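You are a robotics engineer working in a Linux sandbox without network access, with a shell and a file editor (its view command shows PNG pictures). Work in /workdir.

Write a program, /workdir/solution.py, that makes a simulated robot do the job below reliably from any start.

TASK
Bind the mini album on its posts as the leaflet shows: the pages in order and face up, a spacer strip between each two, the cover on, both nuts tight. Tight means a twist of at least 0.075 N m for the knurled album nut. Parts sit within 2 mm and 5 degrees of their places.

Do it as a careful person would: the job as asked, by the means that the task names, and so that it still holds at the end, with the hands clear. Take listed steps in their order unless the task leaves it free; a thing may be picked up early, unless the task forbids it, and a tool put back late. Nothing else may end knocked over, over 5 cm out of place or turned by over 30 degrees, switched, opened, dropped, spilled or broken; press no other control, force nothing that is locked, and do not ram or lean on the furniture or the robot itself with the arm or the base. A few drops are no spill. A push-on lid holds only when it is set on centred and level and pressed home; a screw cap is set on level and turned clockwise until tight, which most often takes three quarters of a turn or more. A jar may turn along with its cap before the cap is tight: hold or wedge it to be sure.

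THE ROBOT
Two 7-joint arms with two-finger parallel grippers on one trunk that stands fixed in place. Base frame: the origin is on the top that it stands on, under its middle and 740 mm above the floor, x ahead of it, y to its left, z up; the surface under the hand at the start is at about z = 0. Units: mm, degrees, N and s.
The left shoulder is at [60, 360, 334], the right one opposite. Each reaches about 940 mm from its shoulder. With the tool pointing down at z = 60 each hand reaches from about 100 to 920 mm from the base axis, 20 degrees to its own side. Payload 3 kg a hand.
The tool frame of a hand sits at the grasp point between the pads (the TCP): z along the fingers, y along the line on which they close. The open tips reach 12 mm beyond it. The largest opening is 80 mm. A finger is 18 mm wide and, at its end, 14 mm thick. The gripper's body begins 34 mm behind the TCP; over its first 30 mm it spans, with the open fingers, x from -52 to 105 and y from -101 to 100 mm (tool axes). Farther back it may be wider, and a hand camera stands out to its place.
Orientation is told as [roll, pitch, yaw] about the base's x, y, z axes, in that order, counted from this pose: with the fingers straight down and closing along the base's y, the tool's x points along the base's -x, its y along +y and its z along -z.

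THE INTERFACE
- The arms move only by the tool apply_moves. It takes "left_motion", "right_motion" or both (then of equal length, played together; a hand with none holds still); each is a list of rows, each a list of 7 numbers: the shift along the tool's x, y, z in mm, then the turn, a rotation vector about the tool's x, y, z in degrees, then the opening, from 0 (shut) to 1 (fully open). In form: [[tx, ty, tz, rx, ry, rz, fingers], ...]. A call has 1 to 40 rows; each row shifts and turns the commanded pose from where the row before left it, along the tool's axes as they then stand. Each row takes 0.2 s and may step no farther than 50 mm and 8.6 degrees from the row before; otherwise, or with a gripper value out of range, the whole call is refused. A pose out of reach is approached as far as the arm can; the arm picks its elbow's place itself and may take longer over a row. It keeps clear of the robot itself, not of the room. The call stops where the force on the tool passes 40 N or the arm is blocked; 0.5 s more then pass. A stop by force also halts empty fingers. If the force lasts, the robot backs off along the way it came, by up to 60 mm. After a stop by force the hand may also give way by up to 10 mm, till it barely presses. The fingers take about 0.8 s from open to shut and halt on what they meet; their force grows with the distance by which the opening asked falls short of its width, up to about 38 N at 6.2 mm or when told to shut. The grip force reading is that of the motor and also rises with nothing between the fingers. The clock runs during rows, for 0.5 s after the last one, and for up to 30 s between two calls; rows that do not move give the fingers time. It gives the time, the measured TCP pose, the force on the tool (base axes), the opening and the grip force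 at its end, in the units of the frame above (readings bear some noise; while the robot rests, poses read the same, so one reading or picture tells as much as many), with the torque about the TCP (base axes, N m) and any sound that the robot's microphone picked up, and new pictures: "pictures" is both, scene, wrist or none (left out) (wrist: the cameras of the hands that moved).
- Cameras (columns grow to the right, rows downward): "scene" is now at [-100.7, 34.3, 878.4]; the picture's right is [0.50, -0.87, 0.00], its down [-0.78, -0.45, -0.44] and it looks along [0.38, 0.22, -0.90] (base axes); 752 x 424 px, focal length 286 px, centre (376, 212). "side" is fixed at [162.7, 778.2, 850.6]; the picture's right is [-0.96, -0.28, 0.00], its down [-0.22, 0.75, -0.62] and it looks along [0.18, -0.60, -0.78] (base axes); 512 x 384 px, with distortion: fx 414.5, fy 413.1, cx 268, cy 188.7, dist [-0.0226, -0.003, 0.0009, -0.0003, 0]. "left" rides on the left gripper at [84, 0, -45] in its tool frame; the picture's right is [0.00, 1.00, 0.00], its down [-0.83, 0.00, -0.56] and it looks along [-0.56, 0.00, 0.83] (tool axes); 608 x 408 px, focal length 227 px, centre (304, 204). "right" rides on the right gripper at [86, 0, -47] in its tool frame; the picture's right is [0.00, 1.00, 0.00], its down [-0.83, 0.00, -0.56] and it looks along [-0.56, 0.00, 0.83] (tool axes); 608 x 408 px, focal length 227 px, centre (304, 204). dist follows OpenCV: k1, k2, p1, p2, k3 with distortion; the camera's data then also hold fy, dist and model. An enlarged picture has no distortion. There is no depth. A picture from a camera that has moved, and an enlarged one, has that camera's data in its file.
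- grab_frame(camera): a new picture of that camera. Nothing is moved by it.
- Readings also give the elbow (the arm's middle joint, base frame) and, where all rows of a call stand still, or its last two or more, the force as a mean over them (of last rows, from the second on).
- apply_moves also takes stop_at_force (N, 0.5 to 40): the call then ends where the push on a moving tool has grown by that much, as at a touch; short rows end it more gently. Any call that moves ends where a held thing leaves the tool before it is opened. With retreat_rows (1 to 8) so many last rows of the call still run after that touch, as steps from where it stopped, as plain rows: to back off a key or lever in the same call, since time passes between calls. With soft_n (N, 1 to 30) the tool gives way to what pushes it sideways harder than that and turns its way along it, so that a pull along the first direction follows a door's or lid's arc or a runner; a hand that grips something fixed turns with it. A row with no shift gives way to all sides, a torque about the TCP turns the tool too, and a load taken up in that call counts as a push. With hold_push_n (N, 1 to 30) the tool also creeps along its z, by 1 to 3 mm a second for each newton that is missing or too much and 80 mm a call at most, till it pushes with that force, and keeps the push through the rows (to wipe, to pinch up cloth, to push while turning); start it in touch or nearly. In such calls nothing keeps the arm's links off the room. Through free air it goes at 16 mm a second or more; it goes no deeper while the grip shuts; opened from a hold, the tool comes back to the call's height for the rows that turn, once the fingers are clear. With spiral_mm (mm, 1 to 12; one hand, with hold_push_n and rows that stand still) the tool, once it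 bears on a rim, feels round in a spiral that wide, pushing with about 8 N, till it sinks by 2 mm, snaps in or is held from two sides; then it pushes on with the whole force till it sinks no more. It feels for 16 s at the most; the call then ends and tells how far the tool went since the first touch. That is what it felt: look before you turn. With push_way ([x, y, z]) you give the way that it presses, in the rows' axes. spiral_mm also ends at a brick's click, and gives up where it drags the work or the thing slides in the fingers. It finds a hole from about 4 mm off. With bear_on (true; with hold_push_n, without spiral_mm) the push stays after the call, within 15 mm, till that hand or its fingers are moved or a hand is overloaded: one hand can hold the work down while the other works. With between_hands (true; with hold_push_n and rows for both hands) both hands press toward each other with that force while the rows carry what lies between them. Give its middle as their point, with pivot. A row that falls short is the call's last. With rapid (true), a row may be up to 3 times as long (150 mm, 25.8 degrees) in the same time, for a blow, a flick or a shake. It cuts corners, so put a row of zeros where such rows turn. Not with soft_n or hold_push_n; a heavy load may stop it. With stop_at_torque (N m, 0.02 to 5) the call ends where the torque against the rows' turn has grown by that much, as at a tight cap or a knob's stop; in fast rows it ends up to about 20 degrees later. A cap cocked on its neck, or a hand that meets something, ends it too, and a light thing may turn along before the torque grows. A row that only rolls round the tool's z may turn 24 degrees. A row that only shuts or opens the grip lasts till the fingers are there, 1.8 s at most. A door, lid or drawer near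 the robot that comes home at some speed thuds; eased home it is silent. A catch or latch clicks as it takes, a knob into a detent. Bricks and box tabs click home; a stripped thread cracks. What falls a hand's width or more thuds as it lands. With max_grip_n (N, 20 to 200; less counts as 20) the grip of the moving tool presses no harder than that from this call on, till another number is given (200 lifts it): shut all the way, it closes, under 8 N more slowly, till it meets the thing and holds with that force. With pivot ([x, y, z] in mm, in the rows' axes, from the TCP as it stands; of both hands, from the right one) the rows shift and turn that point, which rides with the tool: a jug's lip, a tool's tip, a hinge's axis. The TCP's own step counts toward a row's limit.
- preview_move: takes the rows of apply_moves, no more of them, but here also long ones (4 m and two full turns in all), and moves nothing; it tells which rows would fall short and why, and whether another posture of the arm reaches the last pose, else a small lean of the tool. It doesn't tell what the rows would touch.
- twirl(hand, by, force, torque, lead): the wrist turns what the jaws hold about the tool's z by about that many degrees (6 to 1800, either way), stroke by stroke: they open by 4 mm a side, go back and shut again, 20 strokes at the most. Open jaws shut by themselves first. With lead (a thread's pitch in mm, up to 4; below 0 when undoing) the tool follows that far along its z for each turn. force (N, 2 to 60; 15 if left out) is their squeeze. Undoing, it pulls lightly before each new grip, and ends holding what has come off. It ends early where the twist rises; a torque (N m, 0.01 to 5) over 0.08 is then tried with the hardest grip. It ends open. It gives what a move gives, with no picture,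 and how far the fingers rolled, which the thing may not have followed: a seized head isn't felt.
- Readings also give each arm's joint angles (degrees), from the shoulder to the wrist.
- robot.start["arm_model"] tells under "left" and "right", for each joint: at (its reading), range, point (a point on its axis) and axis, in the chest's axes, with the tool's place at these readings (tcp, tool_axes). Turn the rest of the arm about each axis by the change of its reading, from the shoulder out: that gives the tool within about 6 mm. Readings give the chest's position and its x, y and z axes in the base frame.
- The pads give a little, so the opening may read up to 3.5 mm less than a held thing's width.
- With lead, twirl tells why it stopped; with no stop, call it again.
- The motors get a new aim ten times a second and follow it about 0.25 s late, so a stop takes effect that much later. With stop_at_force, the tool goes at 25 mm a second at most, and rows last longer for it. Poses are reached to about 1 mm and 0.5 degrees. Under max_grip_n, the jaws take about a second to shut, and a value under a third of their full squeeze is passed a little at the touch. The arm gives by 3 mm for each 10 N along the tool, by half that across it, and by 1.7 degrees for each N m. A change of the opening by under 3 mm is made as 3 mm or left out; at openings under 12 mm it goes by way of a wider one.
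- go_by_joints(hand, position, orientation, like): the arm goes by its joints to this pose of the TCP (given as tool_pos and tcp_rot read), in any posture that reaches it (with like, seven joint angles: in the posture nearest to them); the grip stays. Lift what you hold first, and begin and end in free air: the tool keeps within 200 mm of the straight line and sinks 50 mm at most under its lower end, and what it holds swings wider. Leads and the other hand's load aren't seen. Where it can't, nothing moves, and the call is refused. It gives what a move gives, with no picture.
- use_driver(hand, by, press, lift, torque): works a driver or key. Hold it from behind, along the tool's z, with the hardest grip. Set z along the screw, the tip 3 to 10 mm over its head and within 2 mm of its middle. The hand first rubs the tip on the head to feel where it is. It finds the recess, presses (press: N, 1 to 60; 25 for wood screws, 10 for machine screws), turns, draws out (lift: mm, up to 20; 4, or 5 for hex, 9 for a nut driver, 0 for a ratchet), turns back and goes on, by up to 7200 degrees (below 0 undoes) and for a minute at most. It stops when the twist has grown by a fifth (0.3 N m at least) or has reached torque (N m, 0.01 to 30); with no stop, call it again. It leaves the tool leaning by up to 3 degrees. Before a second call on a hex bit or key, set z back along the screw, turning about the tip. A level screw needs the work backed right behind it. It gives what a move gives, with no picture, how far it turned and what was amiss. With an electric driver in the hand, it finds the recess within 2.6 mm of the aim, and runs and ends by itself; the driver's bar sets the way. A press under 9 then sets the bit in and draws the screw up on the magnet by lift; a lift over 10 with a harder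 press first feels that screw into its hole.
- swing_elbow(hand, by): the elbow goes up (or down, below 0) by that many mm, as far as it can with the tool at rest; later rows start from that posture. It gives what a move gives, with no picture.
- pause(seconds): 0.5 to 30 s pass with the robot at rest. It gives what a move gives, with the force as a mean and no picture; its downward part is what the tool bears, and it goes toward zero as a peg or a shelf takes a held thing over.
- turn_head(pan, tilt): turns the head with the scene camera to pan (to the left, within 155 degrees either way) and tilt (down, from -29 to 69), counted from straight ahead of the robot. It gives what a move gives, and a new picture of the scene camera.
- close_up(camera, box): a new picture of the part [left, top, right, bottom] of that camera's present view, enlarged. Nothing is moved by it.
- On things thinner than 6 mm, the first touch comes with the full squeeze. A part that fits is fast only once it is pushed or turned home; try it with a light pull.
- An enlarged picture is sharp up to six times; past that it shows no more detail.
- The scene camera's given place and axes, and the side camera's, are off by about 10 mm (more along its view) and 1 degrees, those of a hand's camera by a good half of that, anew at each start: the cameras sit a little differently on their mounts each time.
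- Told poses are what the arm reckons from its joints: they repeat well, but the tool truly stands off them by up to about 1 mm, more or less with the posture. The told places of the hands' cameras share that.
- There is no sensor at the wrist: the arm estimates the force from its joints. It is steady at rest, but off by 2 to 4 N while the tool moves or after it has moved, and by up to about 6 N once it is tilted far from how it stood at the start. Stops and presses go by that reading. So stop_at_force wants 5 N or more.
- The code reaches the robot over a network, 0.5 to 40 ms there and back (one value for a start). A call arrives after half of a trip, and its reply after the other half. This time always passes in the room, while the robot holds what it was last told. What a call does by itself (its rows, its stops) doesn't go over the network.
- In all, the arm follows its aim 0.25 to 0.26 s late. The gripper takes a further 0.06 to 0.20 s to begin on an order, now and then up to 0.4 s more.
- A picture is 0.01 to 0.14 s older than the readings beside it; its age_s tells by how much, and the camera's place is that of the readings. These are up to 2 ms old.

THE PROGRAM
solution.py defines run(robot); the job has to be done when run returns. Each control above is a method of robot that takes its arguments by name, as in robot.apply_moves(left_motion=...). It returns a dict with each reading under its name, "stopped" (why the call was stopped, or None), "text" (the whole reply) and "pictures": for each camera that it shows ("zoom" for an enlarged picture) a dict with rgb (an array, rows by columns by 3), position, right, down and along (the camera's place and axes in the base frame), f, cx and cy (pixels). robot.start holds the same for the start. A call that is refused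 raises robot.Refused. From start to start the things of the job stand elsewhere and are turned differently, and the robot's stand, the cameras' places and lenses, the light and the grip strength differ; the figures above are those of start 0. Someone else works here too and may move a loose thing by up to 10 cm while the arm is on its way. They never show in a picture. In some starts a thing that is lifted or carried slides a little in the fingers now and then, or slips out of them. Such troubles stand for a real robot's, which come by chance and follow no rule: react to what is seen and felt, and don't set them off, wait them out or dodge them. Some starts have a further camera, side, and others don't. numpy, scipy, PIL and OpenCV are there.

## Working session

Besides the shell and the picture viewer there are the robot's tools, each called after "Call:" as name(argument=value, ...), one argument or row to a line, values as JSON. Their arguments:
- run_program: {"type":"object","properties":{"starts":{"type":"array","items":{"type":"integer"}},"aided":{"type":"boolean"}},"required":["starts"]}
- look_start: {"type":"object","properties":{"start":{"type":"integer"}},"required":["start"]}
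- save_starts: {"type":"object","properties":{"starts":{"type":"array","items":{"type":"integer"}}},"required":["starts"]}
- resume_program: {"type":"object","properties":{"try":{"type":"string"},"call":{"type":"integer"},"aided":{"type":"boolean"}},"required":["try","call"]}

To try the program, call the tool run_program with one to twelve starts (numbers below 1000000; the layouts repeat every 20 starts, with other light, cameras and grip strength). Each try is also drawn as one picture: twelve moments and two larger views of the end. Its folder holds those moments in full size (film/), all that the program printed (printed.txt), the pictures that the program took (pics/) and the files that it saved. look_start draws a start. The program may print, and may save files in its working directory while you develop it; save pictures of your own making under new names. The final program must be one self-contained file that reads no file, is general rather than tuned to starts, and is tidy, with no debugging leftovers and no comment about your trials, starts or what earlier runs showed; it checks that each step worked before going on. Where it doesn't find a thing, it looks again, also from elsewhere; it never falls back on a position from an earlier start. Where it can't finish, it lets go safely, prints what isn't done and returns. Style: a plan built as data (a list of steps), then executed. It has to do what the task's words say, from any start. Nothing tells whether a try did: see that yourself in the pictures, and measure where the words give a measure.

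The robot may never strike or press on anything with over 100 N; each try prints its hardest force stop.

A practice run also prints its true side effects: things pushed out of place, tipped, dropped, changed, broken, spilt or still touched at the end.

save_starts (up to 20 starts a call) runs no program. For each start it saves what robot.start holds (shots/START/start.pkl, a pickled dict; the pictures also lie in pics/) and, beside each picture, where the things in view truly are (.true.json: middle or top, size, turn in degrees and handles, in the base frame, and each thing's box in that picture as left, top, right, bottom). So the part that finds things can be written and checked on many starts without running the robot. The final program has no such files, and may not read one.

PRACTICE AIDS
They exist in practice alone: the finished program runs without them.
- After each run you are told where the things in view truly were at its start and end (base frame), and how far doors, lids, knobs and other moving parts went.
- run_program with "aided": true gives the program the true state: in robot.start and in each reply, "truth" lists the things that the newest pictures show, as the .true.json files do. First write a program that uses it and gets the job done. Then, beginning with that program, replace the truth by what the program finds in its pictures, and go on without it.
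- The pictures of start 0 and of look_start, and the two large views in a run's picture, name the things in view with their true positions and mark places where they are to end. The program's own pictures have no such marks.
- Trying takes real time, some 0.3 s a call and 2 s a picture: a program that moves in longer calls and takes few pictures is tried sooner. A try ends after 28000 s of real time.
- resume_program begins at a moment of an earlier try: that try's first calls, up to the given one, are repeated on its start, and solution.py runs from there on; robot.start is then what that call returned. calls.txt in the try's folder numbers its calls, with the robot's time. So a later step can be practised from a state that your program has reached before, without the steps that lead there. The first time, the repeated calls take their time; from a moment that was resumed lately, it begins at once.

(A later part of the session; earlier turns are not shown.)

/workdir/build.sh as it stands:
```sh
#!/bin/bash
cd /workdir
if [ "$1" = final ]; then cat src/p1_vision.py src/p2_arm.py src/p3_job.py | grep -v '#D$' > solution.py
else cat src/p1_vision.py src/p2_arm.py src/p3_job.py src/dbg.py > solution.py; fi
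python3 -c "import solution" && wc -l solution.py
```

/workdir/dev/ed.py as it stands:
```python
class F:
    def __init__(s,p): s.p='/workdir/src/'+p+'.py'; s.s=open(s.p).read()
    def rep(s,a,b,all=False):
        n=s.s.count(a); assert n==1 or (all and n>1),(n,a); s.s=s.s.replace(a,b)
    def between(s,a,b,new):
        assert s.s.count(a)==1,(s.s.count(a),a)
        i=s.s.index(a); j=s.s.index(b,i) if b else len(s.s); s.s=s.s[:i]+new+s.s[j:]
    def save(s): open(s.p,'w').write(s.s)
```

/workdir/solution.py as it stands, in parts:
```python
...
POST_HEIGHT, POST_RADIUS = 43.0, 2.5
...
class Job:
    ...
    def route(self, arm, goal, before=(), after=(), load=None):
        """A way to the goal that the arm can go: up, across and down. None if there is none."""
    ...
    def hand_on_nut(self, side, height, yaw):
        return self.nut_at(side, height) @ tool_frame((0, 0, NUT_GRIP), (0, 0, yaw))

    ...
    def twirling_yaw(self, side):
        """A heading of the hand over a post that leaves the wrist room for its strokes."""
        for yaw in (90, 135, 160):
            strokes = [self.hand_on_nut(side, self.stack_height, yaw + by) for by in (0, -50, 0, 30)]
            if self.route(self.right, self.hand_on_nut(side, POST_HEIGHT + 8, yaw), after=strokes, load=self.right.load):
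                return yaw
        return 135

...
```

```bash
cd /workdir; sed -n 1429p solution.py; python3 - <<'E'
exec(open('/workdir/dev/ed.py').read())
f=F('p3_job')
f.rep('''            if self.route(self.right, self.hand_on_nut(side, POST_HEIGHT + 8, yaw), after=strokes, load=self.right.load):
''','''            above = self.hand_on_nut(side, POST_HEIGHT + 8, yaw)
            if self.route(self.right, above, after=strokes, load=self.right.load):
''')
f.save()
E
./build.sh final; awk 'length>120{print FILENAME":"FNR": "length}' solution.py; cp solution.py dev/final_019.py
```

```text
            if self.route(self.right, self.hand_on_nut(side, POST_HEIGHT + 8, yaw), after=strokes, load=self.right.load):
1558 solution.py
```

Call:
run_program(
  starts=[100,101,102,104,106,108,110,113,116,117,118,119],
)

```text
start 100: the program ran to its end; ended at 989 s after 729 calls; force stops 0; side effects: none; picture: runs/019_start100/film.png
truly, at the start (base frame, mm): blue album page middle [340.0, -20.0, 18.0], turned -90.0 degrees; spacer strip middle [335.0, 465.0, 16.0], turned 0.0 degrees; pink album page middle [255.0, 360.0, 18.0], turned -90.0 degrees; spacer strip middle [335.0, -125.0, 16.0], turned 0.0 degrees; green album page middle [425.0, 360.0, 18.0], turned -90.0 degrees; spacer strip middle [335.0, 515.0, 16.0], turned 0.0 degrees; yellow album page middle [255.0, -20.0, 18.0], turned -90.0 degrees; spacer strip middle [335.0, -175.0, 16.0], turned 0.0 degrees; purple album page middle [340.0, 360.0, 16.0], turned -90.0 degrees; rose-print album cover middle [425.0, -20.0, 16.0], turned -90.0 degrees; knurled album nut middle [380.0, 210.0, 12.0], turned -90.0 degrees; knurled album nut middle [380.0, 130.0, 12.0], turned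 -90.0 degrees; mini album leaflet middle [613.0, 295.0, 133.0], turned -89.0 degrees; grey craft board middle [350.0, 170.0, 7.0], turned -90.0 degrees; keepsake lid middle [590.0, -450.0, 19.0], turned -90.0 degrees; album back with posts middle [280.0, 170.0, 30.0], turned -90.0 degrees
truly, at the end (base frame, mm): blue album page middle [280.0, 169.0, 15.0], turned -90.0 degrees; spacer strip middle [298.0, 170.0, 23.0], turned 90.0 degrees; pink album page middle [280.0, 170.0, 22.0], turned -90.0 degrees; spacer strip middle [298.0, 170.0, 16.0], turned 90.0 degrees; green album page middle [280.0, 169.0, 29.0], turned -90.0 degrees; spacer strip middle [298.0, 170.0, 30.0], turned 90.0 degrees; yellow album page middle [280.0, 169.0, 36.0], turned -90.0 degrees; spacer strip middle [298.0, 170.0, 37.0], turned 90.0 degrees; purple album page middle [280.0, 170.0, 41.0], turned -90.0 degrees; rose-print album cover middle [280.0, 169.0, 44.0], turned -90.0 degrees; knurled album nut middle [380.0, 210.0, 12.0], turned -90.0 degrees; knurled album nut middle [298.0, 130.0, 55.0], turned 97.0 degrees; keepsake box middle [345.0, -450.0, 24.0], turned -90.0 degrees; napkin middle [549.0, 785.0, 25.0], its own corners [[580.0, 877.0, 2.0], [527.0, 819.0, 10.0], [568.0, 668.0, 0.0], [619.0, 694.0, 48.0]], 18% lying open; keepsake lid middle [590.0, -450.0, 19.0], turned -90.0 degrees
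Step 1: draw the hands back
Step 2: find the board and the parts
Step 3: read the leaflet
The leaflet's order: blue, pink, green, yellow, purple
Step 4: calibrate the right camera
Step 5: calibrate the left camera
Step 6: find the posts
Step 7: put on page 1
Step 8: put on spacer 1
Step 9: put on page 2
Step 10: put on spacer 2
Step 11: put on page 3
Step 12: put on spacer 3
Step 13: put on page 4
Step 14: put on spacer 4
Step 15: put on page 5
Step 16: put on the cover
Step 17: screw the first nut tight
Stopped: the nut is jammed on its post
Not done: screw the first nut tight; screw the second nut tight; make sure the first nut is still tight; clear the hands

start 101: the program ran to its end; ended at 1192 s after 854 calls; force stops 0; side effects: none; picture: runs/019_start101/film.png
truly, at the start (base frame, mm): blue album page middle [340.0, -20.0, 18.0], turned -90.0 degrees; spacer strip middle [335.0, 465.0, 16.0], turned 0.0 degrees; pink album page middle [255.0, 360.0, 18.0], turned -90.0 degrees; spacer strip middle [335.0, -125.0, 16.0], turned 0.0 degrees; green album page middle [425.0, 360.0, 18.0], turned -90.0 degrees; spacer strip middle [335.0, 515.0, 16.0], turned 0.0 degrees; yellow album page middle [255.0, -20.0, 18.0], turned -90.0 degrees; spacer strip middle [335.0, -175.0, 16.0], turned 0.0 degrees; purple album page middle [340.0, 360.0, 16.0], turned -90.0 degrees; rose-print album cover middle [425.0, -20.0, 16.0], turned -90.0 degrees; knurled album nut middle [380.0, 210.0, 12.0], turned -90.0 degrees; knurled album nut middle [365.0, 141.0, 12.0], turned 16.0 degrees; mini album leaflet middle [607.0, 152.0, 133.0], turned -90.0 degrees; keepsake lid middle [590.0, -450.0, 19.0], turned -90.0 degrees; keepsake box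 middle [345.0, -450.0, 24.0], turned -90.0 degrees; grey craft board middle [350.0, 170.0, 7.0], turned -90.0 degrees
truly, at the end (base frame, mm): blue album page middle [280.0, 170.0, 15.0], turned -89.0 degrees; spacer strip middle [298.0, 170.0, 30.0], turned 91.0 degrees; pink album page middle [280.0, 170.0, 22.0], turned -89.0 degrees; spacer strip middle [298.0, 170.0, 16.0], turned 91.0 degrees; green album page middle [280.0, 170.0, 29.0], turned -89.0 degrees; spacer strip middle [298.0, 170.0, 37.0], turned 91.0 degrees; yellow album page middle [280.0, 170.0, 36.0], turned -89.0 degrees; spacer strip middle [298.0, 170.0, 23.0], turned 91.0 degrees; purple album page middle [280.0, 170.0, 41.0], turned -90.0 degrees; rose-print album cover middle [280.0, 170.0, 44.0], turned -90.0 degrees; knurled album nut middle [298.0, 210.0, 53.0], turned -135.0 degrees; knurled album nut middle [298.0, 130.0, 53.0], turned 15.0 degrees; keepsake box middle [345.0, -450.0, 24.0], turned -90.0 degrees; napkin middle [549.0, 785.0, 25.0], its own corners [[579.0, 877.0, 2.0], [527.0, 819.0, 10.0], [568.0, 668.0, 0.0], [619.0, 694.0, 48.0]], 18% lying open; keepsake lid middle [590.0, -450.0, 19.0], turned -90.0 degrees
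Step 1: draw the hands back
Step 2: find the board and the parts
Step 3: read the leaflet
The leaflet's order: blue, pink, green, yellow, purple
Step 4: calibrate the right camera
Step 5: calibrate the left camera
Step 6: find the posts
Step 7: put on page 1
Step 8: put on spacer 1
Step 9: put on page 2
Step 10: put on spacer 2
Step 11: put on page 3
Step 12: put on spacer 3
Step 13: put on page 4
Step 14: put on spacer 4
Step 15: put on page 5
Step 16: put on the cover
Step 17: screw the first nut tight
Step 18: screw the second nut tight
Step 19: make sure the first nut is still tight
Step 20: clear the hands
The album is bound.

start 102: the program ran to its end; ended at 1108 s after 794 calls; force stops 0; side effects: none; picture: runs/019_start102/film.png
truly, at the start (base frame, mm): blue album page middle [340.0, -20.0, 18.0], turned -90.0 degrees; spacer strip middle [335.0, 465.0, 16.0], turned 0.0 degrees; pink album page middle [255.0, 360.0, 18.0], turned -90.0 degrees; spacer strip middle [335.0, -125.0, 16.0], turned 0.0 degrees; green album page middle [425.0, 360.0, 18.0], turned -90.0 degrees; spacer strip middle [335.0, 515.0, 16.0], turned 0.0 degrees; yellow album page middle [255.0, -20.0, 18.0], turned -90.0 degrees; spacer strip middle [335.0, -175.0, 16.0], turned 0.0 degrees; purple album page middle [340.0, 360.0, 16.0], turned -90.0 degrees; rose-print album cover middle [425.0, -20.0, 16.0], turned -90.0 degrees; knurled album nut middle [396.0, 220.0, 12.0], turned 76.0 degrees; knurled album nut middle [380.0, 130.0, 12.0], turned -90.0 degrees; mini album leaflet middle [619.0, 200.0, 133.0], turned -91.0 degrees; keepsake lid middle [590.0, -450.0, 19.0], turned -90.0 degrees; keepsake box middle [345.0, -450.0, 24.0],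 turned -90.0 degrees; grey craft board middle [350.0, 170.0, 7.0], turned -90.0 degrees
truly, at the end (base frame, mm): blue album page middle [279.0, 170.0, 15.0], turned -90.0 degrees; spacer strip middle [298.0, 170.0, 30.0], turned 90.0 degrees; pink album page middle [279.0, 170.0, 22.0], turned -90.0 degrees; spacer strip middle [298.0, 170.0, 16.0], turned 90.0 degrees; green album page middle [279.0, 170.0, 29.0], turned -90.0 degrees; spacer strip middle [298.0, 170.0, 23.0], turned 90.0 degrees; yellow album page middle [279.0, 170.0, 36.0], turned -90.0 degrees; spacer strip middle [298.0, 170.0, 37.0], turned 90.0 degrees; purple album page middle [279.0, 170.0, 41.0], turned -89.0 degrees; rose-print album cover middle [279.0, 170.0, 44.0], turned -89.0 degrees; knurled album nut middle [298.0, 210.0, 53.0], turned 31.0 degrees; knurled album nut middle [298.0, 130.0, 53.0], turned -94.0 degrees; keepsake box middle [345.0, -450.0, 24.0], turned -90.0 degrees; napkin middle [549.0, 785.0, 25.0], its own corners [[580.0, 877.0, 2.0], [527.0, 819.0, 10.0], [568.0, 668.0, 0.0], [619.0, 694.0, 48.0]], 18% lying open; keepsake lid middle [590.0, -450.0, 19.0], turned -90.0 degrees
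Step 1: draw the hands back
Step 2: find the board and the parts
Step 3: read the leaflet
The leaflet's order: blue, pink, green, yellow, purple
Step 4: calibrate the right camera
Step 5: calibrate the left camera
Step 6: find the posts
Step 7: put on page 1
Step 8: put on spacer 1
Step 9: put on page 2
Step 10: put on spacer 2
Step 11: put on page 3
Step 12: put on spacer 3
Step 13: put on page 4
Step 14: put on spacer 4
Step 15: put on page 5
Step 16: put on the cover
Step 17: screw the first nut tight
Step 18: screw the second nut tight
Step 19: make sure the first nut is still tight
Step 20: clear the hands
The album is bound.

start 104: the program ran to its end; ended at 1086 s after 759 calls; force stops 0; side effects: none; picture: runs/019_start104/film.png
truly, at the start (base frame, mm): blue album page middle [340.0, -20.0, 18.0], turned -90.0 degrees; spacer strip middle [335.0, 465.0, 16.0], turned 0.0 degrees; pink album page middle [255.0, 360.0, 18.0], turned -90.0 degrees; spacer strip middle [335.0, -125.0, 16.0], turned 0.0 degrees; green album page middle [425.0, 360.0, 18.0], turned -90.0 degrees; spacer strip middle [335.0, 515.0, 16.0], turned 0.0 degrees; yellow album page middle [255.0, -20.0, 18.0], turned -90.0 degrees; spacer strip middle [335.0, -175.0, 16.0], turned 0.0 degrees; purple album page middle [340.0, 360.0, 16.0], turned -90.0 degrees; rose-print album cover middle [425.0, -20.0, 16.0], turned -90.0 degrees; knurled album nut middle [380.0, 210.0, 12.0], turned -90.0 degrees; knurled album nut middle [380.0, 130.0, 12.0], turned -90.0 degrees; mini album leaflet middle [609.0, 150.0, 133.0], turned -90.0 degrees; grey craft board middle [350.0, 170.0, 7.0], turned -90.0 degrees; album back with posts middle [280.0, 170.0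, 30.0], turned -90.0 degrees; keepsake lid middle [590.0, -450.0, 19.0], turned -90.0 degrees
truly, at the end (base frame, mm): blue album page middle [280.0, 170.0, 15.0], turned -90.0 degrees; spacer strip middle [298.0, 171.0, 30.0], turned 90.0 degrees; pink album page middle [280.0, 170.0, 22.0], turned -90.0 degrees; spacer strip middle [298.0, 171.0, 23.0], turned 90.0 degrees; green album page middle [279.0, 170.0, 29.0], turned -90.0 degrees; spacer strip middle [298.0, 170.0, 37.0], turned 90.0 degrees; yellow album page middle [280.0, 171.0, 36.0], turned -90.0 degrees; spacer strip middle [298.0, 171.0, 16.0], turned 90.0 degrees; purple album page middle [280.0, 170.0, 41.0], turned -90.0 degrees; rose-print album cover middle [280.0, 170.0, 44.0], turned -90.0 degrees; knurled album nut middle [298.0, 210.0, 53.0], turned -92.0 degrees; knurled album nut middle [298.0, 130.0, 53.0], turned -90.0 degrees; keepsake box middle [345.0, -450.0, 24.0], turned -90.0 degrees; napkin middle [549.0, 785.0, 25.0], its own corners [[580.0, 877.0, 2.0], [527.0, 819.0, 10.0], [568.0, 668.0, 0.0], [619.0, 694.0, 48.0]], 18% lying open; keepsake lid middle [590.0, -450.0, 19.0], turned -90.0 degrees
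Step 1: draw the hands back
Step 2: find the board and the parts
Step 3: read the leaflet
The leaflet's order: blue, pink, green, yellow, purple
Step 4: calibrate the right camera
Step 5: calibrate the left camera
Step 6: find the posts
Step 7: put on page 1
Step 8: put on spacer 1
Step 9: put on page 2
Step 10: put on spacer 2
Step 11: put on page 3
Step 12: put on spacer 3
Step 13: put on page 4
Step 14: put on spacer 4
Step 15: put on page 5
Step 16: put on the cover
Step 17: screw the first nut tight
Step 18: screw the second nut tight
Step 19: make sure the first nut is still tight
Step 20: clear the hands
The album is bound.

start 106: the program ran to its end; ended at 776 s after 757 calls; force stops 0; side effects: none; picture: runs/019_start106/film.png
truly, at the start (base frame, mm): blue album page middle [290.0, 80.0, 18.0], turned -90.0 degrees; spacer strip middle [285.0, 565.0, 16.0], turned 0.0 degrees; pink album page middle [205.0, 460.0, 18.0], turned -90.0 degrees; spacer strip middle [285.0, -25.0, 16.0], turned 0.0 degrees; green album page middle [375.0, 460.0, 18.0], turned -90.0 degrees; spacer strip middle [285.0, 615.0, 16.0], turned 0.0 degrees; yellow album page middle [205.0, 80.0, 18.0], turned -90.0 degrees; spacer strip middle [285.0, -75.0, 16.0], turned 0.0 degrees; purple album page middle [290.0, 460.0, 16.0], turned -90.0 degrees; rose-print album cover middle [375.0, 80.0, 16.0], turned -90.0 degrees; knurled album nut middle [330.0, 310.0, 12.0], turned -90.0 degrees; knurled album nut middle [330.0, 230.0, 12.0], turned -90.0 degrees; mini album leaflet middle [564.0, 252.0, 133.0], turned -92.0 degrees; grey craft board middle [300.0, 270.0, 7.0], turned -90.0 degrees; album back with posts middle [230.0, 270.0, 30.0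], turned -90.0 degrees; keepsake lid middle [540.0, -350.0, 19.0], turned -90.0 degrees
truly, at the end (base frame, mm): blue album page middle [230.0, 271.0, 15.0], turned -89.0 degrees; spacer strip middle [249.0, 270.0, 16.0], turned 91.0 degrees; pink album page middle [230.0, 271.0, 22.0], turned -89.0 degrees; spacer strip middle [249.0, 271.0, 23.0], turned 91.0 degrees; green album page middle [230.0, 271.0, 29.0], turned -90.0 degrees; spacer strip middle [249.0, 271.0, 37.0], turned 90.0 degrees; yellow album page middle [230.0, 271.0, 36.0], turned -90.0 degrees; spacer strip middle [249.0, 271.0, 30.0], turned 90.0 degrees; purple album page middle [230.0, 270.0, 41.0], turned -90.0 degrees; rose-print album cover middle [230.0, 270.0, 44.0], turned -90.0 degrees; knurled album nut middle [330.0, 310.0, 12.0], turned -90.0 degrees; knurled album nut middle [330.0, 230.0, 12.0], turned -90.0 degrees; keepsake box middle [295.0, -350.0, 24.0], turned -90.0 degrees; napkin middle [499.0, 885.0, 25.0], its own corners [[530.0, 977.0, 2.0], [477.0, 919.0, 10.0], [518.0, 768.0, 0.0], [569.0, 794.0, 48.0]], 18% lying open
Step 1: draw the hands back
Step 2: find the board and the parts
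Step 3: read the leaflet
The leaflet's order: blue, pink, green, yellow, purple
Step 4: calibrate the right camera
Step 5: calibrate the left camera
Step 6: find the posts
Step 7: put on page 1
Step 8: put on spacer 1
Step 9: put on page 2
Step 10: put on spacer 2
Step 11: put on page 3
Step 12: put on spacer 3
Step 13: put on page 4
Step 14: put on spacer 4
Step 15: put on page 5
Step 16: put on the cover
Stopped: the cover does not lie flat on the stack
Not done: put on the cover; screw the first nut tight; screw the second nut tight; make sure the first nut is still tight; clear the hands

start 108: the program ran to its end; ended at 1184 s after 874 calls; force stops 0; side effects: none; picture: runs/019_start108/film.png
truly, at the start (base frame, mm): blue album page middle [340.0, 80.0, 18.0], turned -90.0 degrees; spacer strip middle [335.0, 565.0, 16.0], turned 0.0 degrees; pink album page middle [255.0, 460.0, 18.0], turned -90.0 degrees; spacer strip middle [335.0, -25.0, 16.0], turned 0.0 degrees; green album page middle [425.0, 460.0, 18.0], turned -90.0 degrees; spacer strip middle [335.0, 615.0, 16.0], turned 0.0 degrees; yellow album page middle [255.0, 80.0, 18.0], turned -90.0 degrees; spacer strip middle [335.0, -75.0, 16.0], turned 0.0 degrees; purple album page middle [340.0, 460.0, 16.0], turned -90.0 degrees; rose-print album cover middle [425.0, 80.0, 16.0], turned -90.0 degrees; knurled album nut middle [367.0, 316.0, 12.0], turned -117.0 degrees; knurled album nut middle [380.0, 230.0, 12.0], turned -90.0 degrees; mini album leaflet middle [612.0, 253.0, 133.0], turned -90.0 degrees; grey craft board middle [350.0, 270.0, 7.0], turned -90.0 degrees; album back with posts middle [280.0, 270.0, 30.0], turned -90.0 degrees
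truly, at the end (base frame, mm): blue album page middle [280.0, 270.0, 15.0], turned -89.0 degrees; spacer strip middle [298.0, 270.0, 30.0], turned 91.0 degrees; pink album page middle [280.0, 270.0, 22.0], turned -89.0 degrees; spacer strip middle [298.0, 270.0, 16.0], turned 91.0 degrees; green album page middle [280.0, 270.0, 29.0], turned -89.0 degrees; spacer strip middle [298.0, 270.0, 37.0], turned 91.0 degrees; yellow album page middle [280.0, 270.0, 36.0], turned -89.0 degrees; spacer strip middle [298.0, 270.0, 23.0], turned 91.0 degrees; purple album page middle [280.0, 270.0, 41.0], turned -90.0 degrees; rose-print album cover middle [280.0, 270.0, 44.0], turned -90.0 degrees; knurled album nut middle [299.0, 231.0, 53.0], turned -111.0 degrees; knurled album nut middle [298.0, 311.0, 53.0], turned -145.0 degrees; keepsake box middle [345.0, -350.0, 24.0], turned -90.0 degrees; napkin middle [549.0, 885.0, 25.0], its own corners [[580.0, 977.0, 2.0], [527.0, 919.0, 10.0], [568.0, 768.0, 0.0], [619.0, 794.0, 48.0]], 18% lying open
Step 1: draw the hands back
Step 2: find the board and the parts
Step 3: read the leaflet
The leaflet's order: blue, pink, green, yellow, purple
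Step 4: calibrate the right camera
Step 5: calibrate the left camera
Step 6: find the posts
Step 7: put on page 1
Step 8: put on spacer 1
Step 9: put on page 2
Step 10: put on spacer 2
Step 11: put on page 3
Step 12: put on spacer 3
Step 13: put on page 4
Step 14: put on spacer 4
Step 15: put on page 5
Step 16: put on the cover
Step 17: screw the first nut tight
Step 18: screw the second nut tight
Step 19: make sure the first nut is still tight
Step 20: clear the hands
The album is bound.

start 110: the program ran to its end; ended at 1129 s after 826 calls; force stops 0; side effects: none; picture: runs/019_start110/film.png
truly, at the start (base frame, mm): blue album page middle [340.0, -20.0, 18.0], turned -90.0 degrees; spacer strip middle [335.0, 465.0, 16.0], turned 0.0 degrees; pink album page middle [255.0, 360.0, 18.0], turned -90.0 degrees; spacer strip middle [335.0, -125.0, 16.0], turned 0.0 degrees; green album page middle [425.0, 360.0, 18.0], turned -90.0 degrees; spacer strip middle [335.0, 515.0, 16.0], turned 0.0 degrees; yellow album page middle [255.0, -20.0, 18.0], turned -90.0 degrees; spacer strip middle [335.0, -175.0, 16.0], turned 0.0 degrees; purple album page middle [340.0, 360.0, 16.0], turned -90.0 degrees; rose-print album cover middle [425.0, -20.0, 16.0], turned -90.0 degrees; knurled album nut middle [398.0, 204.0, 12.0], turned 132.0 degrees; knurled album nut middle [380.0, 130.0, 12.0], turned -90.0 degrees; mini album leaflet middle [620.0, 170.0, 133.0], turned -90.0 degrees; keepsake lid middle [590.0, -450.0, 19.0], turned -90.0 degrees; grey craft board middle [350.0, 170.0, 7.0], turned -90.0 degrees; album back with posts middle [280.0, 170.0, 30.0], turned -90.0 degrees
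truly, at the end (base frame, mm): blue album page middle [280.0, 170.0, 15.0], turned -89.0 degrees; spacer strip middle [299.0, 170.0, 23.0], turned 91.0 degrees; pink album page middle [280.0, 170.0, 22.0], turned -89.0 degrees; spacer strip middle [299.0, 170.0, 30.0], turned 90.0 degrees; green album page middle [280.0, 170.0, 29.0], turned -90.0 degrees; spacer strip middle [299.0, 171.0, 16.0], turned 91.0 degrees; yellow album page middle [280.0, 170.0, 36.0], turned -90.0 degrees; spacer strip middle [299.0, 170.0, 37.0], turned 90.0 degrees; purple album page middle [281.0, 170.0, 41.0], turned -90.0 degrees; rose-print album cover middle [281.0, 170.0, 44.0], turned -90.0 degrees; knurled album nut middle [298.0, 210.0, 53.0], turned 84.0 degrees; knurled album nut middle [299.0, 130.0, 53.0], turned -99.0 degrees; keepsake box middle [345.0, -450.0, 24.0], turned -90.0 degrees; napkin middle [549.0, 785.0, 25.0], its own corners [[580.0, 877.0, 2.0], [527.0, 819.0, 10.0], [568.0, 668.0, 0.0], [619.0, 694.0, 48.0]], 18% lying open; keepsake lid middle [590.0, -450.0, 19.0], turned -90.0 degrees
Step 1: draw the hands back
Step 2: find the board and the parts
Step 3: read the leaflet
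The leaflet's order: blue, pink, green, yellow, purple
Step 4: calibrate the right camera
Step 5: calibrate the left camera
Step 6: find the posts
Step 7: put on page 1
  Trying again: the blue slipped out of the fingers
Step 8: put on spacer 1
Step 9: put on page 2
Step 10: put on spacer 2
Step 11: put on page 3
Step 12: put on spacer 3
Step 13: put on page 4
Step 14: put on spacer 4
  Trying again: the spacer slipped out of the fingers
Step 15: put on page 5
Step 16: put on the cover
Step 17: screw the first nut tight
Step 18: screw the second nut tight
Step 19: make sure the first nut is still tight
Step 20: clear the hands
The album is bound.

start 113: the program ran to its end; ended at 1102 s after 785 calls; force stops 0; side effects: none; picture: runs/019_start113/film.png
truly, at the start (base frame, mm): blue album page middle [340.0, -20.0, 18.0], turned -90.0 degrees; spacer strip middle [335.0, 465.0, 16.0], turned 0.0 degrees; pink album page middle [255.0, 360.0, 18.0], turned -90.0 degrees; spacer strip middle [335.0, -125.0, 16.0], turned 0.0 degrees; green album page middle [425.0, 360.0, 18.0], turned -90.0 degrees; spacer strip middle [335.0, 515.0, 16.0], turned 0.0 degrees; yellow album page middle [255.0, -20.0, 18.0], turned -90.0 degrees; spacer strip middle [335.0, -175.0, 16.0], turned 0.0 degrees; purple album page middle [340.0, 360.0, 16.0], turned -90.0 degrees; rose-print album cover middle [425.0, -20.0, 16.0], turned -90.0 degrees; knurled album nut middle [380.0, 210.0, 12.0], turned -90.0 degrees; knurled album nut middle [377.0, 147.0, 12.0], turned -170.0 degrees; mini album leaflet middle [612.0, 166.0, 133.0], turned -90.0 degrees; keepsake lid middle [590.0, -450.0, 19.0], turned -90.0 degrees; keepsake box middle [345.0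, -450.0, 24.0], turned -90.0 degrees; grey craft board middle [350.0, 170.0, 7.0], turned -90.0 degrees
truly, at the end (base frame, mm): blue album page middle [281.0, 171.0, 15.0], turned -90.0 degrees; spacer strip middle [299.0, 171.0, 30.0], turned 90.0 degrees; pink album page middle [281.0, 172.0, 22.0], turned -90.0 degrees; spacer strip middle [299.0, 171.0, 16.0], turned 90.0 degrees; green album page middle [281.0, 171.0, 29.0], turned -90.0 degrees; spacer strip middle [299.0, 171.0, 37.0], turned 90.0 degrees; yellow album page middle [281.0, 171.0, 36.0], turned -90.0 degrees; spacer strip middle [299.0, 171.0, 23.0], turned 90.0 degrees; purple album page middle [281.0, 172.0, 41.0], turned -90.0 degrees; rose-print album cover middle [281.0, 172.0, 44.0], turned -90.0 degrees; knurled album nut middle [299.0, 211.0, 53.0], turned -92.0 degrees; knurled album nut middle [299.0, 131.0, 53.0], turned -169.0 degrees; keepsake box middle [345.0, -450.0, 24.0], turned -90.0 degrees; napkin middle [549.0, 785.0, 25.0], its own corners [[580.0, 877.0, 2.0], [527.0, 819.0, 10.0], [568.0, 668.0, 0.0], [619.0, 694.0, 48.0]], 18% lying open; keepsake lid middle [590.0, -450.0, 19.0], turned -90.0 degrees
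Step 1: draw the hands back
Step 2: find the board and the parts
Step 3: read the leaflet
The leaflet's order: blue, pink, green, yellow, purple
Step 4: calibrate the right camera
Step 5: calibrate the left camera
Step 6: find the posts
Step 7: put on page 1
Step 8: put on spacer 1
Step 9: put on page 2
Step 10: put on spacer 2
Step 11: put on page 3
Step 12: put on spacer 3
Step 13: put on page 4
Step 14: put on spacer 4
Step 15: put on page 5
Step 16: put on the cover
Step 17: screw the first nut tight
Step 18: screw the second nut tight
Step 19: make sure the first nut is still tight
Step 20: clear the hands
The album is bound.

start 116: the program ran to its end; ended at 1060 s after 810 calls; force stops 0; side effects: none; picture: runs/019_start116/film.png
truly, at the start (base frame, mm): blue album page middle [340.0, -20.0, 18.0], turned -90.0 degrees; spacer strip middle [335.0, 465.0, 16.0], turned 0.0 degrees; pink album page middle [255.0, 360.0, 18.0], turned -90.0 degrees; spacer strip middle [335.0, -125.0, 16.0], turned 0.0 degrees; green album page middle [425.0, 360.0, 18.0], turned -90.0 degrees; spacer strip middle [335.0, 515.0, 16.0], turned 0.0 degrees; yellow album page middle [255.0, -20.0, 18.0], turned -90.0 degrees; spacer strip middle [335.0, -175.0, 16.0], turned 0.0 degrees; purple album page middle [340.0, 360.0, 16.0], turned -90.0 degrees; rose-print album cover middle [425.0, -20.0, 16.0], turned -90.0 degrees; knurled album nut middle [360.0, 232.0, 12.0], turned 68.0 degrees; knurled album nut middle [380.0, 130.0, 12.0], turned -90.0 degrees; mini album leaflet middle [619.0, 160.0, 133.0], turned -89.0 degrees; grey craft board middle [350.0, 170.0, 7.0], turned -90.0 degrees; album back with posts middle [280.0, 170.0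, 30.0], turned -90.0 degrees; keepsake lid middle [590.0, -450.0, 19.0], turned -90.0 degrees
truly, at the end (base frame, mm): blue album page middle [280.0, 171.0, 15.0], turned -90.0 degrees; spacer strip middle [298.0, 171.0, 37.0], turned 90.0 degrees; pink album page middle [280.0, 171.0, 22.0], turned -90.0 degrees; spacer strip middle [298.0, 170.0, 30.0], turned 90.0 degrees; green album page middle [280.0, 171.0, 29.0], turned -90.0 degrees; spacer strip middle [298.0, 171.0, 23.0], turned 90.0 degrees; yellow album page middle [280.0, 171.0, 36.0], turned -90.0 degrees; spacer strip middle [298.0, 171.0, 16.0], turned 90.0 degrees; purple album page middle [280.0, 170.0, 41.0], turned -90.0 degrees; rose-print album cover middle [280.0, 171.0, 44.0], turned -90.0 degrees; knurled album nut middle [298.0, 210.0, 53.0], turned 80.0 degrees; knurled album nut middle [298.0, 130.0, 53.0], turned -91.0 degrees; keepsake box middle [345.0, -450.0, 24.0], turned -90.0 degrees; napkin middle [549.0, 785.0, 25.0], its own corners [[580.0, 877.0, 2.0], [527.0, 819.0, 10.0], [568.0, 668.0, 0.0], [619.0, 694.0, 48.0]], 18% lying open; keepsake lid middle [590.0, -450.0, 19.0], turned -90.0 degrees
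Step 1: draw the hands back
Step 2: find the board and the parts
Step 3: read the leaflet
The leaflet's order: blue, pink, green, yellow, purple
Step 4: calibrate the right camera
Step 5: calibrate the left camera
Step 6: find the posts
Step 7: put on page 1
Step 8: put on spacer 1
Step 9: put on page 2
Step 10: put on spacer 2
Step 11: put on page 3
Step 12: put on spacer 3
Step 13: put on page 4
Step 14: put on spacer 4
Step 15: put on page 5
Step 16: put on the cover
Step 17: screw the first nut tight
Step 18: screw the second nut tight
Step 19: make sure the first nut is still tight
Step 20: clear the hands
The album is bound.

start 117: the program ran to its end; ended at 1260 s after 947 calls; force stops 0; side effects: none; picture: runs/019_start117/film.png
truly, at the start (base frame, mm): blue album page middle [290.0, 30.0, 18.0], turned -90.0 degrees; spacer strip middle [285.0, 515.0, 16.0], turned 0.0 degrees; pink album page middle [205.0, 410.0, 18.0], turned -90.0 degrees; spacer strip middle [285.0, -75.0, 16.0], turned 0.0 degrees; green album page middle [375.0, 410.0, 18.0], turned -90.0 degrees; spacer strip middle [285.0, 565.0, 16.0], turned 0.0 degrees; yellow album page middle [205.0, 30.0, 18.0], turned -90.0 degrees; spacer strip middle [285.0, -125.0, 16.0], turned 0.0 degrees; purple album page middle [290.0, 410.0, 16.0], turned -90.0 degrees; rose-print album cover middle [375.0, 30.0, 16.0], turned -90.0 degrees; knurled album nut middle [330.0, 260.0, 12.0], turned -90.0 degrees; knurled album nut middle [312.0, 198.0, 12.0], turned -24.0 degrees; mini album leaflet middle [570.0, 230.0, 133.0], turned -89.0 degrees; grey craft board middle [300.0, 220.0, 7.0], turned -90.0 degrees; keepsake lid middle [540.0, -400.0, 19.0], turned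 -90.0 degrees; album back with posts middle [230.0, 220.0, 30.0], turned -90.0 degrees
truly, at the end (base frame, mm): blue album page middle [230.0, 220.0, 15.0], turned -89.0 degrees; spacer strip middle [248.0, 220.0, 16.0], turned 91.0 degrees; pink album page middle [230.0, 220.0, 22.0], turned -89.0 degrees; spacer strip middle [248.0, 221.0, 30.0], turned 91.0 degrees; green album page middle [230.0, 221.0, 29.0], turned -89.0 degrees; spacer strip middle [249.0, 221.0, 37.0], turned 91.0 degrees; yellow album page middle [230.0, 221.0, 36.0], turned -89.0 degrees; spacer strip middle [248.0, 220.0, 23.0], turned 91.0 degrees; purple album page middle [230.0, 220.0, 41.0], turned -89.0 degrees; rose-print album cover middle [230.0, 221.0, 44.0], turned -89.0 degrees; knurled album nut middle [249.0, 180.0, 53.0], turned -89.0 degrees; knurled album nut middle [248.0, 260.0, 53.0], turned -23.0 degrees; keepsake box middle [295.0, -400.0, 24.0], turned -90.0 degrees; napkin middle [499.0, 835.0, 25.0], its own corners [[530.0, 927.0, 2.0], [477.0, 869.0, 10.0], [518.0, 718.0, 0.0], [569.0, 744.0, 48.0]], 18% lying open; keepsake lid middle [540.0, -400.0, 19.0], turned -90.0 degrees
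Step 1: draw the hands back
Step 2: find the board and the parts
Step 3: read the leaflet
The leaflet's order: blue, pink, green, yellow, purple
Step 4: calibrate the right camera
Step 5: calibrate the left camera
Step 6: find the posts
Step 7: put on page 1
Step 8: put on spacer 1
Step 9: put on page 2
Step 10: put on spacer 2
Step 11: put on page 3
Step 12: put on spacer 3
Step 13: put on page 4
Step 14: put on spacer 4
Step 15: put on page 5
Step 16: put on the cover
Step 17: screw the first nut tight
Step 18: screw the second nut tight
  Trying again: the nut has shifted in the fingers
Step 19: make sure the first nut is still tight
Step 20: clear the hands
The album is bound.

start 118: the program ran to its end; ended at 1181 s after 895 calls; force stops 0; side effects: none; picture: runs/019_start118/film.png
truly, at the start (base frame, mm): blue album page middle [290.0, 30.0, 18.0], turned -90.0 degrees; spacer strip middle [285.0, 515.0, 16.0], turned 0.0 degrees; pink album page middle [205.0, 410.0, 18.0], turned -90.0 degrees; spacer strip middle [285.0, -75.0, 16.0], turned 0.0 degrees; green album page middle [375.0, 410.0, 18.0], turned -90.0 degrees; spacer strip middle [285.0, 565.0, 16.0], turned 0.0 degrees; yellow album page middle [205.0, 30.0, 18.0], turned -90.0 degrees; spacer strip middle [285.0, -125.0, 16.0], turned 0.0 degrees; purple album page middle [290.0, 410.0, 16.0], turned -90.0 degrees; rose-print album cover middle [375.0, 30.0, 16.0], turned -90.0 degrees; knurled album nut middle [330.0, 260.0, 12.0], turned -90.0 degrees; knurled album nut middle [330.0, 180.0, 12.0], turned -90.0 degrees; mini album leaflet middle [570.0, 223.0, 133.0], turned -89.0 degrees; grey craft board middle [300.0, 220.0, 7.0], turned -90.0 degrees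; keepsake lid middle [540.0, -400.0, 19.0], turned -90.0 degrees; album back with posts middle [230.0, 220.0, 30.0], turned -90.0 degrees
truly, at the end (base frame, mm): blue album page middle [230.0, 220.0, 15.0], turned -90.0 degrees; spacer strip middle [249.0, 220.0, 16.0], turned 90.0 degrees; pink album page middle [230.0, 220.0, 22.0], turned -90.0 degrees; spacer strip middle [248.0, 220.0, 37.0], turned 90.0 degrees; green album page middle [230.0, 220.0, 29.0], turned -90.0 degrees; spacer strip middle [248.0, 220.0, 23.0], turned 90.0 degrees; yellow album page middle [230.0, 220.0, 36.0], turned -90.0 degrees; spacer strip middle [248.0, 220.0, 30.0], turned 90.0 degrees; purple album page middle [230.0, 220.0, 41.0], turned -90.0 degrees; rose-print album cover middle [230.0, 220.0, 44.0], turned -90.0 degrees; knurled album nut middle [248.0, 180.0, 53.0], turned -90.0 degrees; knurled album nut middle [248.0, 260.0, 53.0], turned -135.0 degrees; keepsake box middle [295.0, -400.0, 24.0], turned -90.0 degrees; napkin middle [499.0, 835.0, 25.0], its own corners [[530.0, 927.0, 2.0], [477.0, 869.0, 10.0], [518.0, 718.0, 0.0], [569.0, 744.0, 48.0]], 18% lying open; keepsake lid middle [540.0, -400.0, 19.0], turned -90.0 degrees
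Step 1: draw the hands back
Step 2: find the board and the parts
Step 3: read the leaflet
The leaflet's order: blue, pink, green, yellow, purple
Step 4: calibrate the right camera
Step 5: calibrate the left camera
Step 6: find the posts
Step 7: put on page 1
Step 8: put on spacer 1
Step 9: put on page 2
Step 10: put on spacer 2
Step 11: put on page 3
Step 12: put on spacer 3
Step 13: put on page 4
Step 14: put on spacer 4
Step 15: put on page 5
Step 16: put on the cover
Step 17: screw the first nut tight
Step 18: screw the second nut tight
Step 19: make sure the first nut is still tight
Step 20: clear the hands
The album is bound.

start 119: the program ran to its end; ended at 989 s after 893 calls; force stops 0; side effects: none; picture: runs/019_start119/film.png
truly, at the start (base frame, mm): blue album page middle [290.0, -120.0, 18.0], turned -90.0 degrees; spacer strip middle [285.0, 365.0, 16.0], turned 0.0 degrees; pink album page middle [205.0, 260.0, 18.0], turned -90.0 degrees; spacer strip middle [285.0, -225.0, 16.0], turned 0.0 degrees; green album page middle [375.0, 260.0, 18.0], turned -90.0 degrees; spacer strip middle [285.0, 415.0, 16.0], turned 0.0 degrees; yellow album page middle [205.0, -120.0, 18.0], turned -90.0 degrees; spacer strip middle [285.0, -275.0, 16.0], turned 0.0 degrees; purple album page middle [290.0, 260.0, 16.0], turned -90.0 degrees; rose-print album cover middle [375.0, -120.0, 16.0], turned -90.0 degrees; knurled album nut middle [330.0, 110.0, 12.0], turned -90.0 degrees; knurled album nut middle [330.0, 30.0, 12.0], turned -90.0 degrees; mini album leaflet middle [563.0, 53.0, 133.0], turned -90.0 degrees; keepsake lid middle [540.0, -550.0, 19.0], turned -90.0 degrees; keepsake box middle [295.0, -550.0, 24.0],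 turned -90.0 degrees; grey craft board middle [300.0, 70.0, 7.0], turned -90.0 degrees
truly, at the end (base frame, mm): blue album page middle [229.0, 70.0, 15.0], turned -90.0 degrees; spacer strip middle [248.0, 70.0, 23.0], turned 90.0 degrees; pink album page middle [229.0, 70.0, 22.0], turned -90.0 degrees; spacer strip middle [248.0, 70.0, 37.0], turned 90.0 degrees; green album page middle [229.0, 70.0, 29.0], turned -90.0 degrees; spacer strip middle [248.0, 70.0, 16.0], turned 90.0 degrees; yellow album page middle [229.0, 70.0, 36.0], turned -90.0 degrees; spacer strip middle [248.0, 70.0, 30.0], turned 90.0 degrees; purple album page middle [229.0, 70.0, 41.0], turned -90.0 degrees; rose-print album cover middle [229.0, 70.0, 44.0], turned -90.0 degrees; knurled album nut middle [248.0, 30.0, 53.0], turned -78.0 degrees; knurled album nut middle [262.0, -21.0, 12.0], turned -82.0 degrees; keepsake box middle [295.0, -550.0, 24.0], turned -90.0 degrees; napkin middle [499.0, 685.0, 25.0], its own corners [[529.0, 777.0, 2.0], [477.0, 719.0, 10.0], [518.0, 568.0, 0.0], [569.0, 594.0, 48.0]], 18% lying open; keepsake lid middle [540.0, -550.0, 19.0], turned -90.0 degrees
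Step 1: draw the hands back
Step 2: find the board and the parts
Step 3: read the leaflet
The leaflet's order: blue, pink, green, yellow, purple
Step 4: calibrate the right camera
Step 5: calibrate the left camera
Step 6: find the posts
Step 7: put on page 1
Step 8: put on spacer 1
Step 9: put on page 2
Step 10: put on spacer 2
Step 11: put on page 3
Step 12: put on spacer 3
Step 13: put on page 4
Step 14: put on spacer 4
Step 15: put on page 5
Step 16: put on the cover
Step 17: screw the first nut tight
Step 18: screw the second nut tight
  Trying again: the nut has moved
  Trying again: the nut lies out of reach
  Trying again: the nut lies out of reach
  Trying again: the nut is not where it was
  Trying again: the nut lies out of reach
  Trying again: the nut is not where it was
  Trying again: the nut lies out of reach
  Trying again: the nut lies out of reach
  Trying again: the nut lies out of reach
  Trying again: the nut lies out of reach
Stopped: it went wrong too often
Not done: screw the second nut tight; make sure the first nut is still tight; clear the hands
```

```bash
cd /workdir; ls runs/019_start100; ls runs/019_start100/pics | tail -12; tail -60 runs/019_start100/calls.txt | cut -c1-200 | paste - - -; cat runs/019_start100/pics/$(ls runs/019_start100/pics | grep json | tail -1)
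```

```text
calls.txt
film
film.png
pics
printed.txt
solution.py
725_zoom.json
725_zoom.png
736_zoom.json
736_zoom.png
741_zoom.json
741_zoom.png
751_zoom.json
751_zoom.png
759_zoom.json
759_zoom.png
767_zoom.json
767_zoom.png
670 699.5 s preview_move	671 701.2 s apply_moves	672 702.2 s pause
673 702.2 s close_up	674 704.6 s apply_moves	675 705.4 s apply_moves
676 706.4 s pause	677 706.4 s close_up	678 709.4 s apply_moves
679 710.1 s apply_moves	680 710.8 s apply_moves	681 711.5 s apply_moves
682 712.3 s apply_moves	683 713.0 s apply_moves	684 714.1 s apply_moves
685 740.7 s twirl	686 741.7 s pause	687 741.7 s close_up
688 742.5 s apply_moves	689 790.1 s twirl	690 791.2 s pause
691 791.2 s close_up	692 791.9 s apply_moves	693 792.7 s apply_moves
694 793.4 s apply_moves	695 794.1 s apply_moves	696 794.9 s apply_moves
697 795.6 s apply_moves	698 844.1 s twirl	699 845.1 s pause
700 845.1 s close_up	701 845.9 s apply_moves	702 846.6 s apply_moves
703 847.3 s apply_moves	704 848.0 s apply_moves	705 848.8 s apply_moves
706 883.1 s twirl	707 884.1 s pause	708 884.1 s close_up
709 885.9 s apply_moves	710 886.6 s apply_moves	711 887.3 s apply_moves
712 888.1 s apply_moves	713 899.8 s twirl	714 900.8 s pause
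715 900.8 s close_up	716 902.0 s apply_moves	717 902.7 s apply_moves
718 903.5 s apply_moves	719 904.2 s apply_moves	720 904.9 s apply_moves
721 905.6 s apply_moves	722 977.7 s twirl	723 978.6 s apply_moves
724 978.7 s preview_move	725 978.7 s preview_move	726 978.7 s preview_move
727 978.8 s preview_move	728 986.7 s apply_moves	729 989.4 s go_by_joints
{"position": [270.8, 48.1, 108.7], "right": [-0.9493, 0.3144, 0.0037], "down": [0.2622, 0.7853, 0.5609], "along": [0.1734, 0.5334, -0.8279], "f": 963.8, "cx": 321.2, "cy": -90.2, "age_s": 0.048}
```

```bash
cd /workdir; cat dev/off2.py; for s in 106 119; do ls runs/019_start$s/pics | grep png | tail -42 | tr '\n' ' '; echo; done; tail -48 runs/019_start106/calls.txt | paste - - - -
```

```text
import sys,types
src=''.join(open(f'/workdir/src/{n}.py').read() for n in ('p1_vision','p2_arm','p3_job','dbg'))
exec(src)
_D['echo']=True
print=builtins.print
def views_of(run,mount=None):
    out=[]
    with open(f'/workdir/runs/{run}/views.pkl','rb') as f:
        while True:
            try: p=pickle.load(f)
            except EOFError: break
            out.append(p)
    class L:
        def __len__(s): return len(out)
        def __getitem__(s,i):
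            p=dict(out[i]); p['rgb']=cv2.imdecode(p['rgb'],1)
            m=p['mount'] if mount is None or p['side']!='right' else mount
            v=View(p,types.SimpleNamespace(pose=p['pose'],width=p['width'],mount=m)); v.truth=p['truth']; v.side=p['side']; return v
    return L()
def draw(view,items,size=(608,408),tag=''):
    im=np.clip(view.rgb,0,255).astype(np.uint8)[...,::-1].copy()
    for outline,pose in items:
        l = np.vstack(visible_edges(view, outline, pose))[:, :3]
        for u in view.project(l): cv2.circle(im,tuple(np.round(u*16).astype(int)),10,(0,255,0),-1,cv2.LINE_AA,4)
    im=cv2.resize(im[::-1,::-1].copy(),size); cv2.putText(im,str(tag),(5,size[1]-8),0,.6,(0,255,255),1); return im
def sheet(ims,cols,fn='/workdir/dev/a.png'):
    ims=list(ims)
    while len(ims)%cols: ims.append(ims[0]*0)
    cv2.imwrite(fn,np.vstack([np.hstack(ims[i:i+cols]) for i in range(0,len(ims),cols)]))
541_zoom.png 550_zoom.png 551_zoom.png 560_zoom.png 564_zoom.png 569_right.png 578_zoom.png 582_zoom.png 591_zoom.png 592_zoom.png 609_zoom.png 613_zoom.png 622_zoom.png 623_zoom.png 631_zoom.png 632_zoom.png 641_zoom.png 645_zoom.png 655_zoom.png 660_zoom.png 668_zoom.png 669_zoom.png 690_zoom.png 694_zoom.png 702_zoom.png 703_zoom.png 711_zoom.png 712_zoom.png 721_zoom.png 725_zoom.png 733_zoom.png 737_zoom.png 746_zoom.png 747_zoom.png 759_zoom.png 760_zoom.png 769_zoom.png 773_zoom.png 782_zoom.png 786_zoom.png 796_zoom.png 800_zoom.png 
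678_zoom.png 679_zoom.png 691_zoom.png 695_zoom.png 701_zoom.png 705_zoom.png 714_zoom.png 715_zoom.png 723_zoom.png 724_zoom.png 732_zoom.png 736_zoom.png 742_zoom.png 746_zoom.png 755_zoom.png 756_zoom.png 765_zoom.png 766_zoom.png 774_zoom.png 778_zoom.png 784_zoom.png 788_zoom.png 802_zoom.png 807_zoom.png 819_zoom.png 829_zoom.png 839_zoom.png 848_zoom.png 856_zoom.png 860_zoom.png 867_zoom.png 868_right.png 876_right.png 886_zoom.png 887_right.png 896_right.png 906_zoom.png 907_right.png 915_right.png 924_right.png 932_right.png 940_right.png 
710 735.6 s close_up	711 735.6 s close_up	712 737.6 s apply_moves	713 738.3 s apply_moves
714 739.2 s apply_moves	715 740.5 s apply_moves	716 740.5 s preview_move	717 740.5 s preview_move
718 741.9 s apply_moves	719 742.9 s pause	720 742.9 s close_up	721 742.9 s preview_move
722 744.2 s apply_moves	723 745.2 s pause	724 745.2 s close_up	725 745.4 s preview_move
726 747.6 s apply_moves	727 749.3 s apply_moves	728 750.2 s apply_moves	729 750.2 s preview_move
730 750.2 s preview_move	731 752.4 s apply_moves	732 753.4 s pause	733 753.4 s close_up
734 753.4 s preview_move	735 754.7 s apply_moves	736 755.7 s pause	737 755.7 s close_up
738 755.9 s preview_move	739 757.8 s apply_moves	740 759.5 s apply_moves	741 760.4 s apply_moves
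742 760.4 s preview_move	743 760.4 s preview_move	744 762.5 s apply_moves	745 763.5 s pause
746 763.5 s close_up	747 763.6 s preview_move	748 764.9 s apply_moves	749 765.9 s pause
750 765.9 s close_up	751 766.0 s preview_move	752 767.9 s apply_moves	753 769.5 s apply_moves
754 770.4 s apply_moves	755 770.4 s preview_move	756 772.9 s apply_moves	757 776.3 s go_by_joints
```

```bash
cd /workdir; python3 -c "
import cv2,numpy as np
def sh(d,ns,cols,fn,size=(608,408)):
    import glob
    ims=[]
    for n in ns:
        im=cv2.imread(glob.glob(f'runs/{d}/pics/{n}_*.png')[0]); im=cv2.resize(im[::-1,::-1].copy(),size); cv2.putText(im,str(n),(5,size[1]-8),0,.6,(0,255,255),1); ims.append(im)
    while len(ims)%cols: ims.append(ims[0]*0)
    cv2.imwrite(fn,np.vstack([np.hstack(ims[i:i+cols]) for i in range(0,len(ims),cols)]))
sh('019_start106',[769,773,796,800],2,'dev/a.png')
sh('019_start119',[848,856,860,867,868,876,886,887,896,906,907,915,924,932,940],3,'dev/b.png',(500,336))
"
```

```text
(no output)
```

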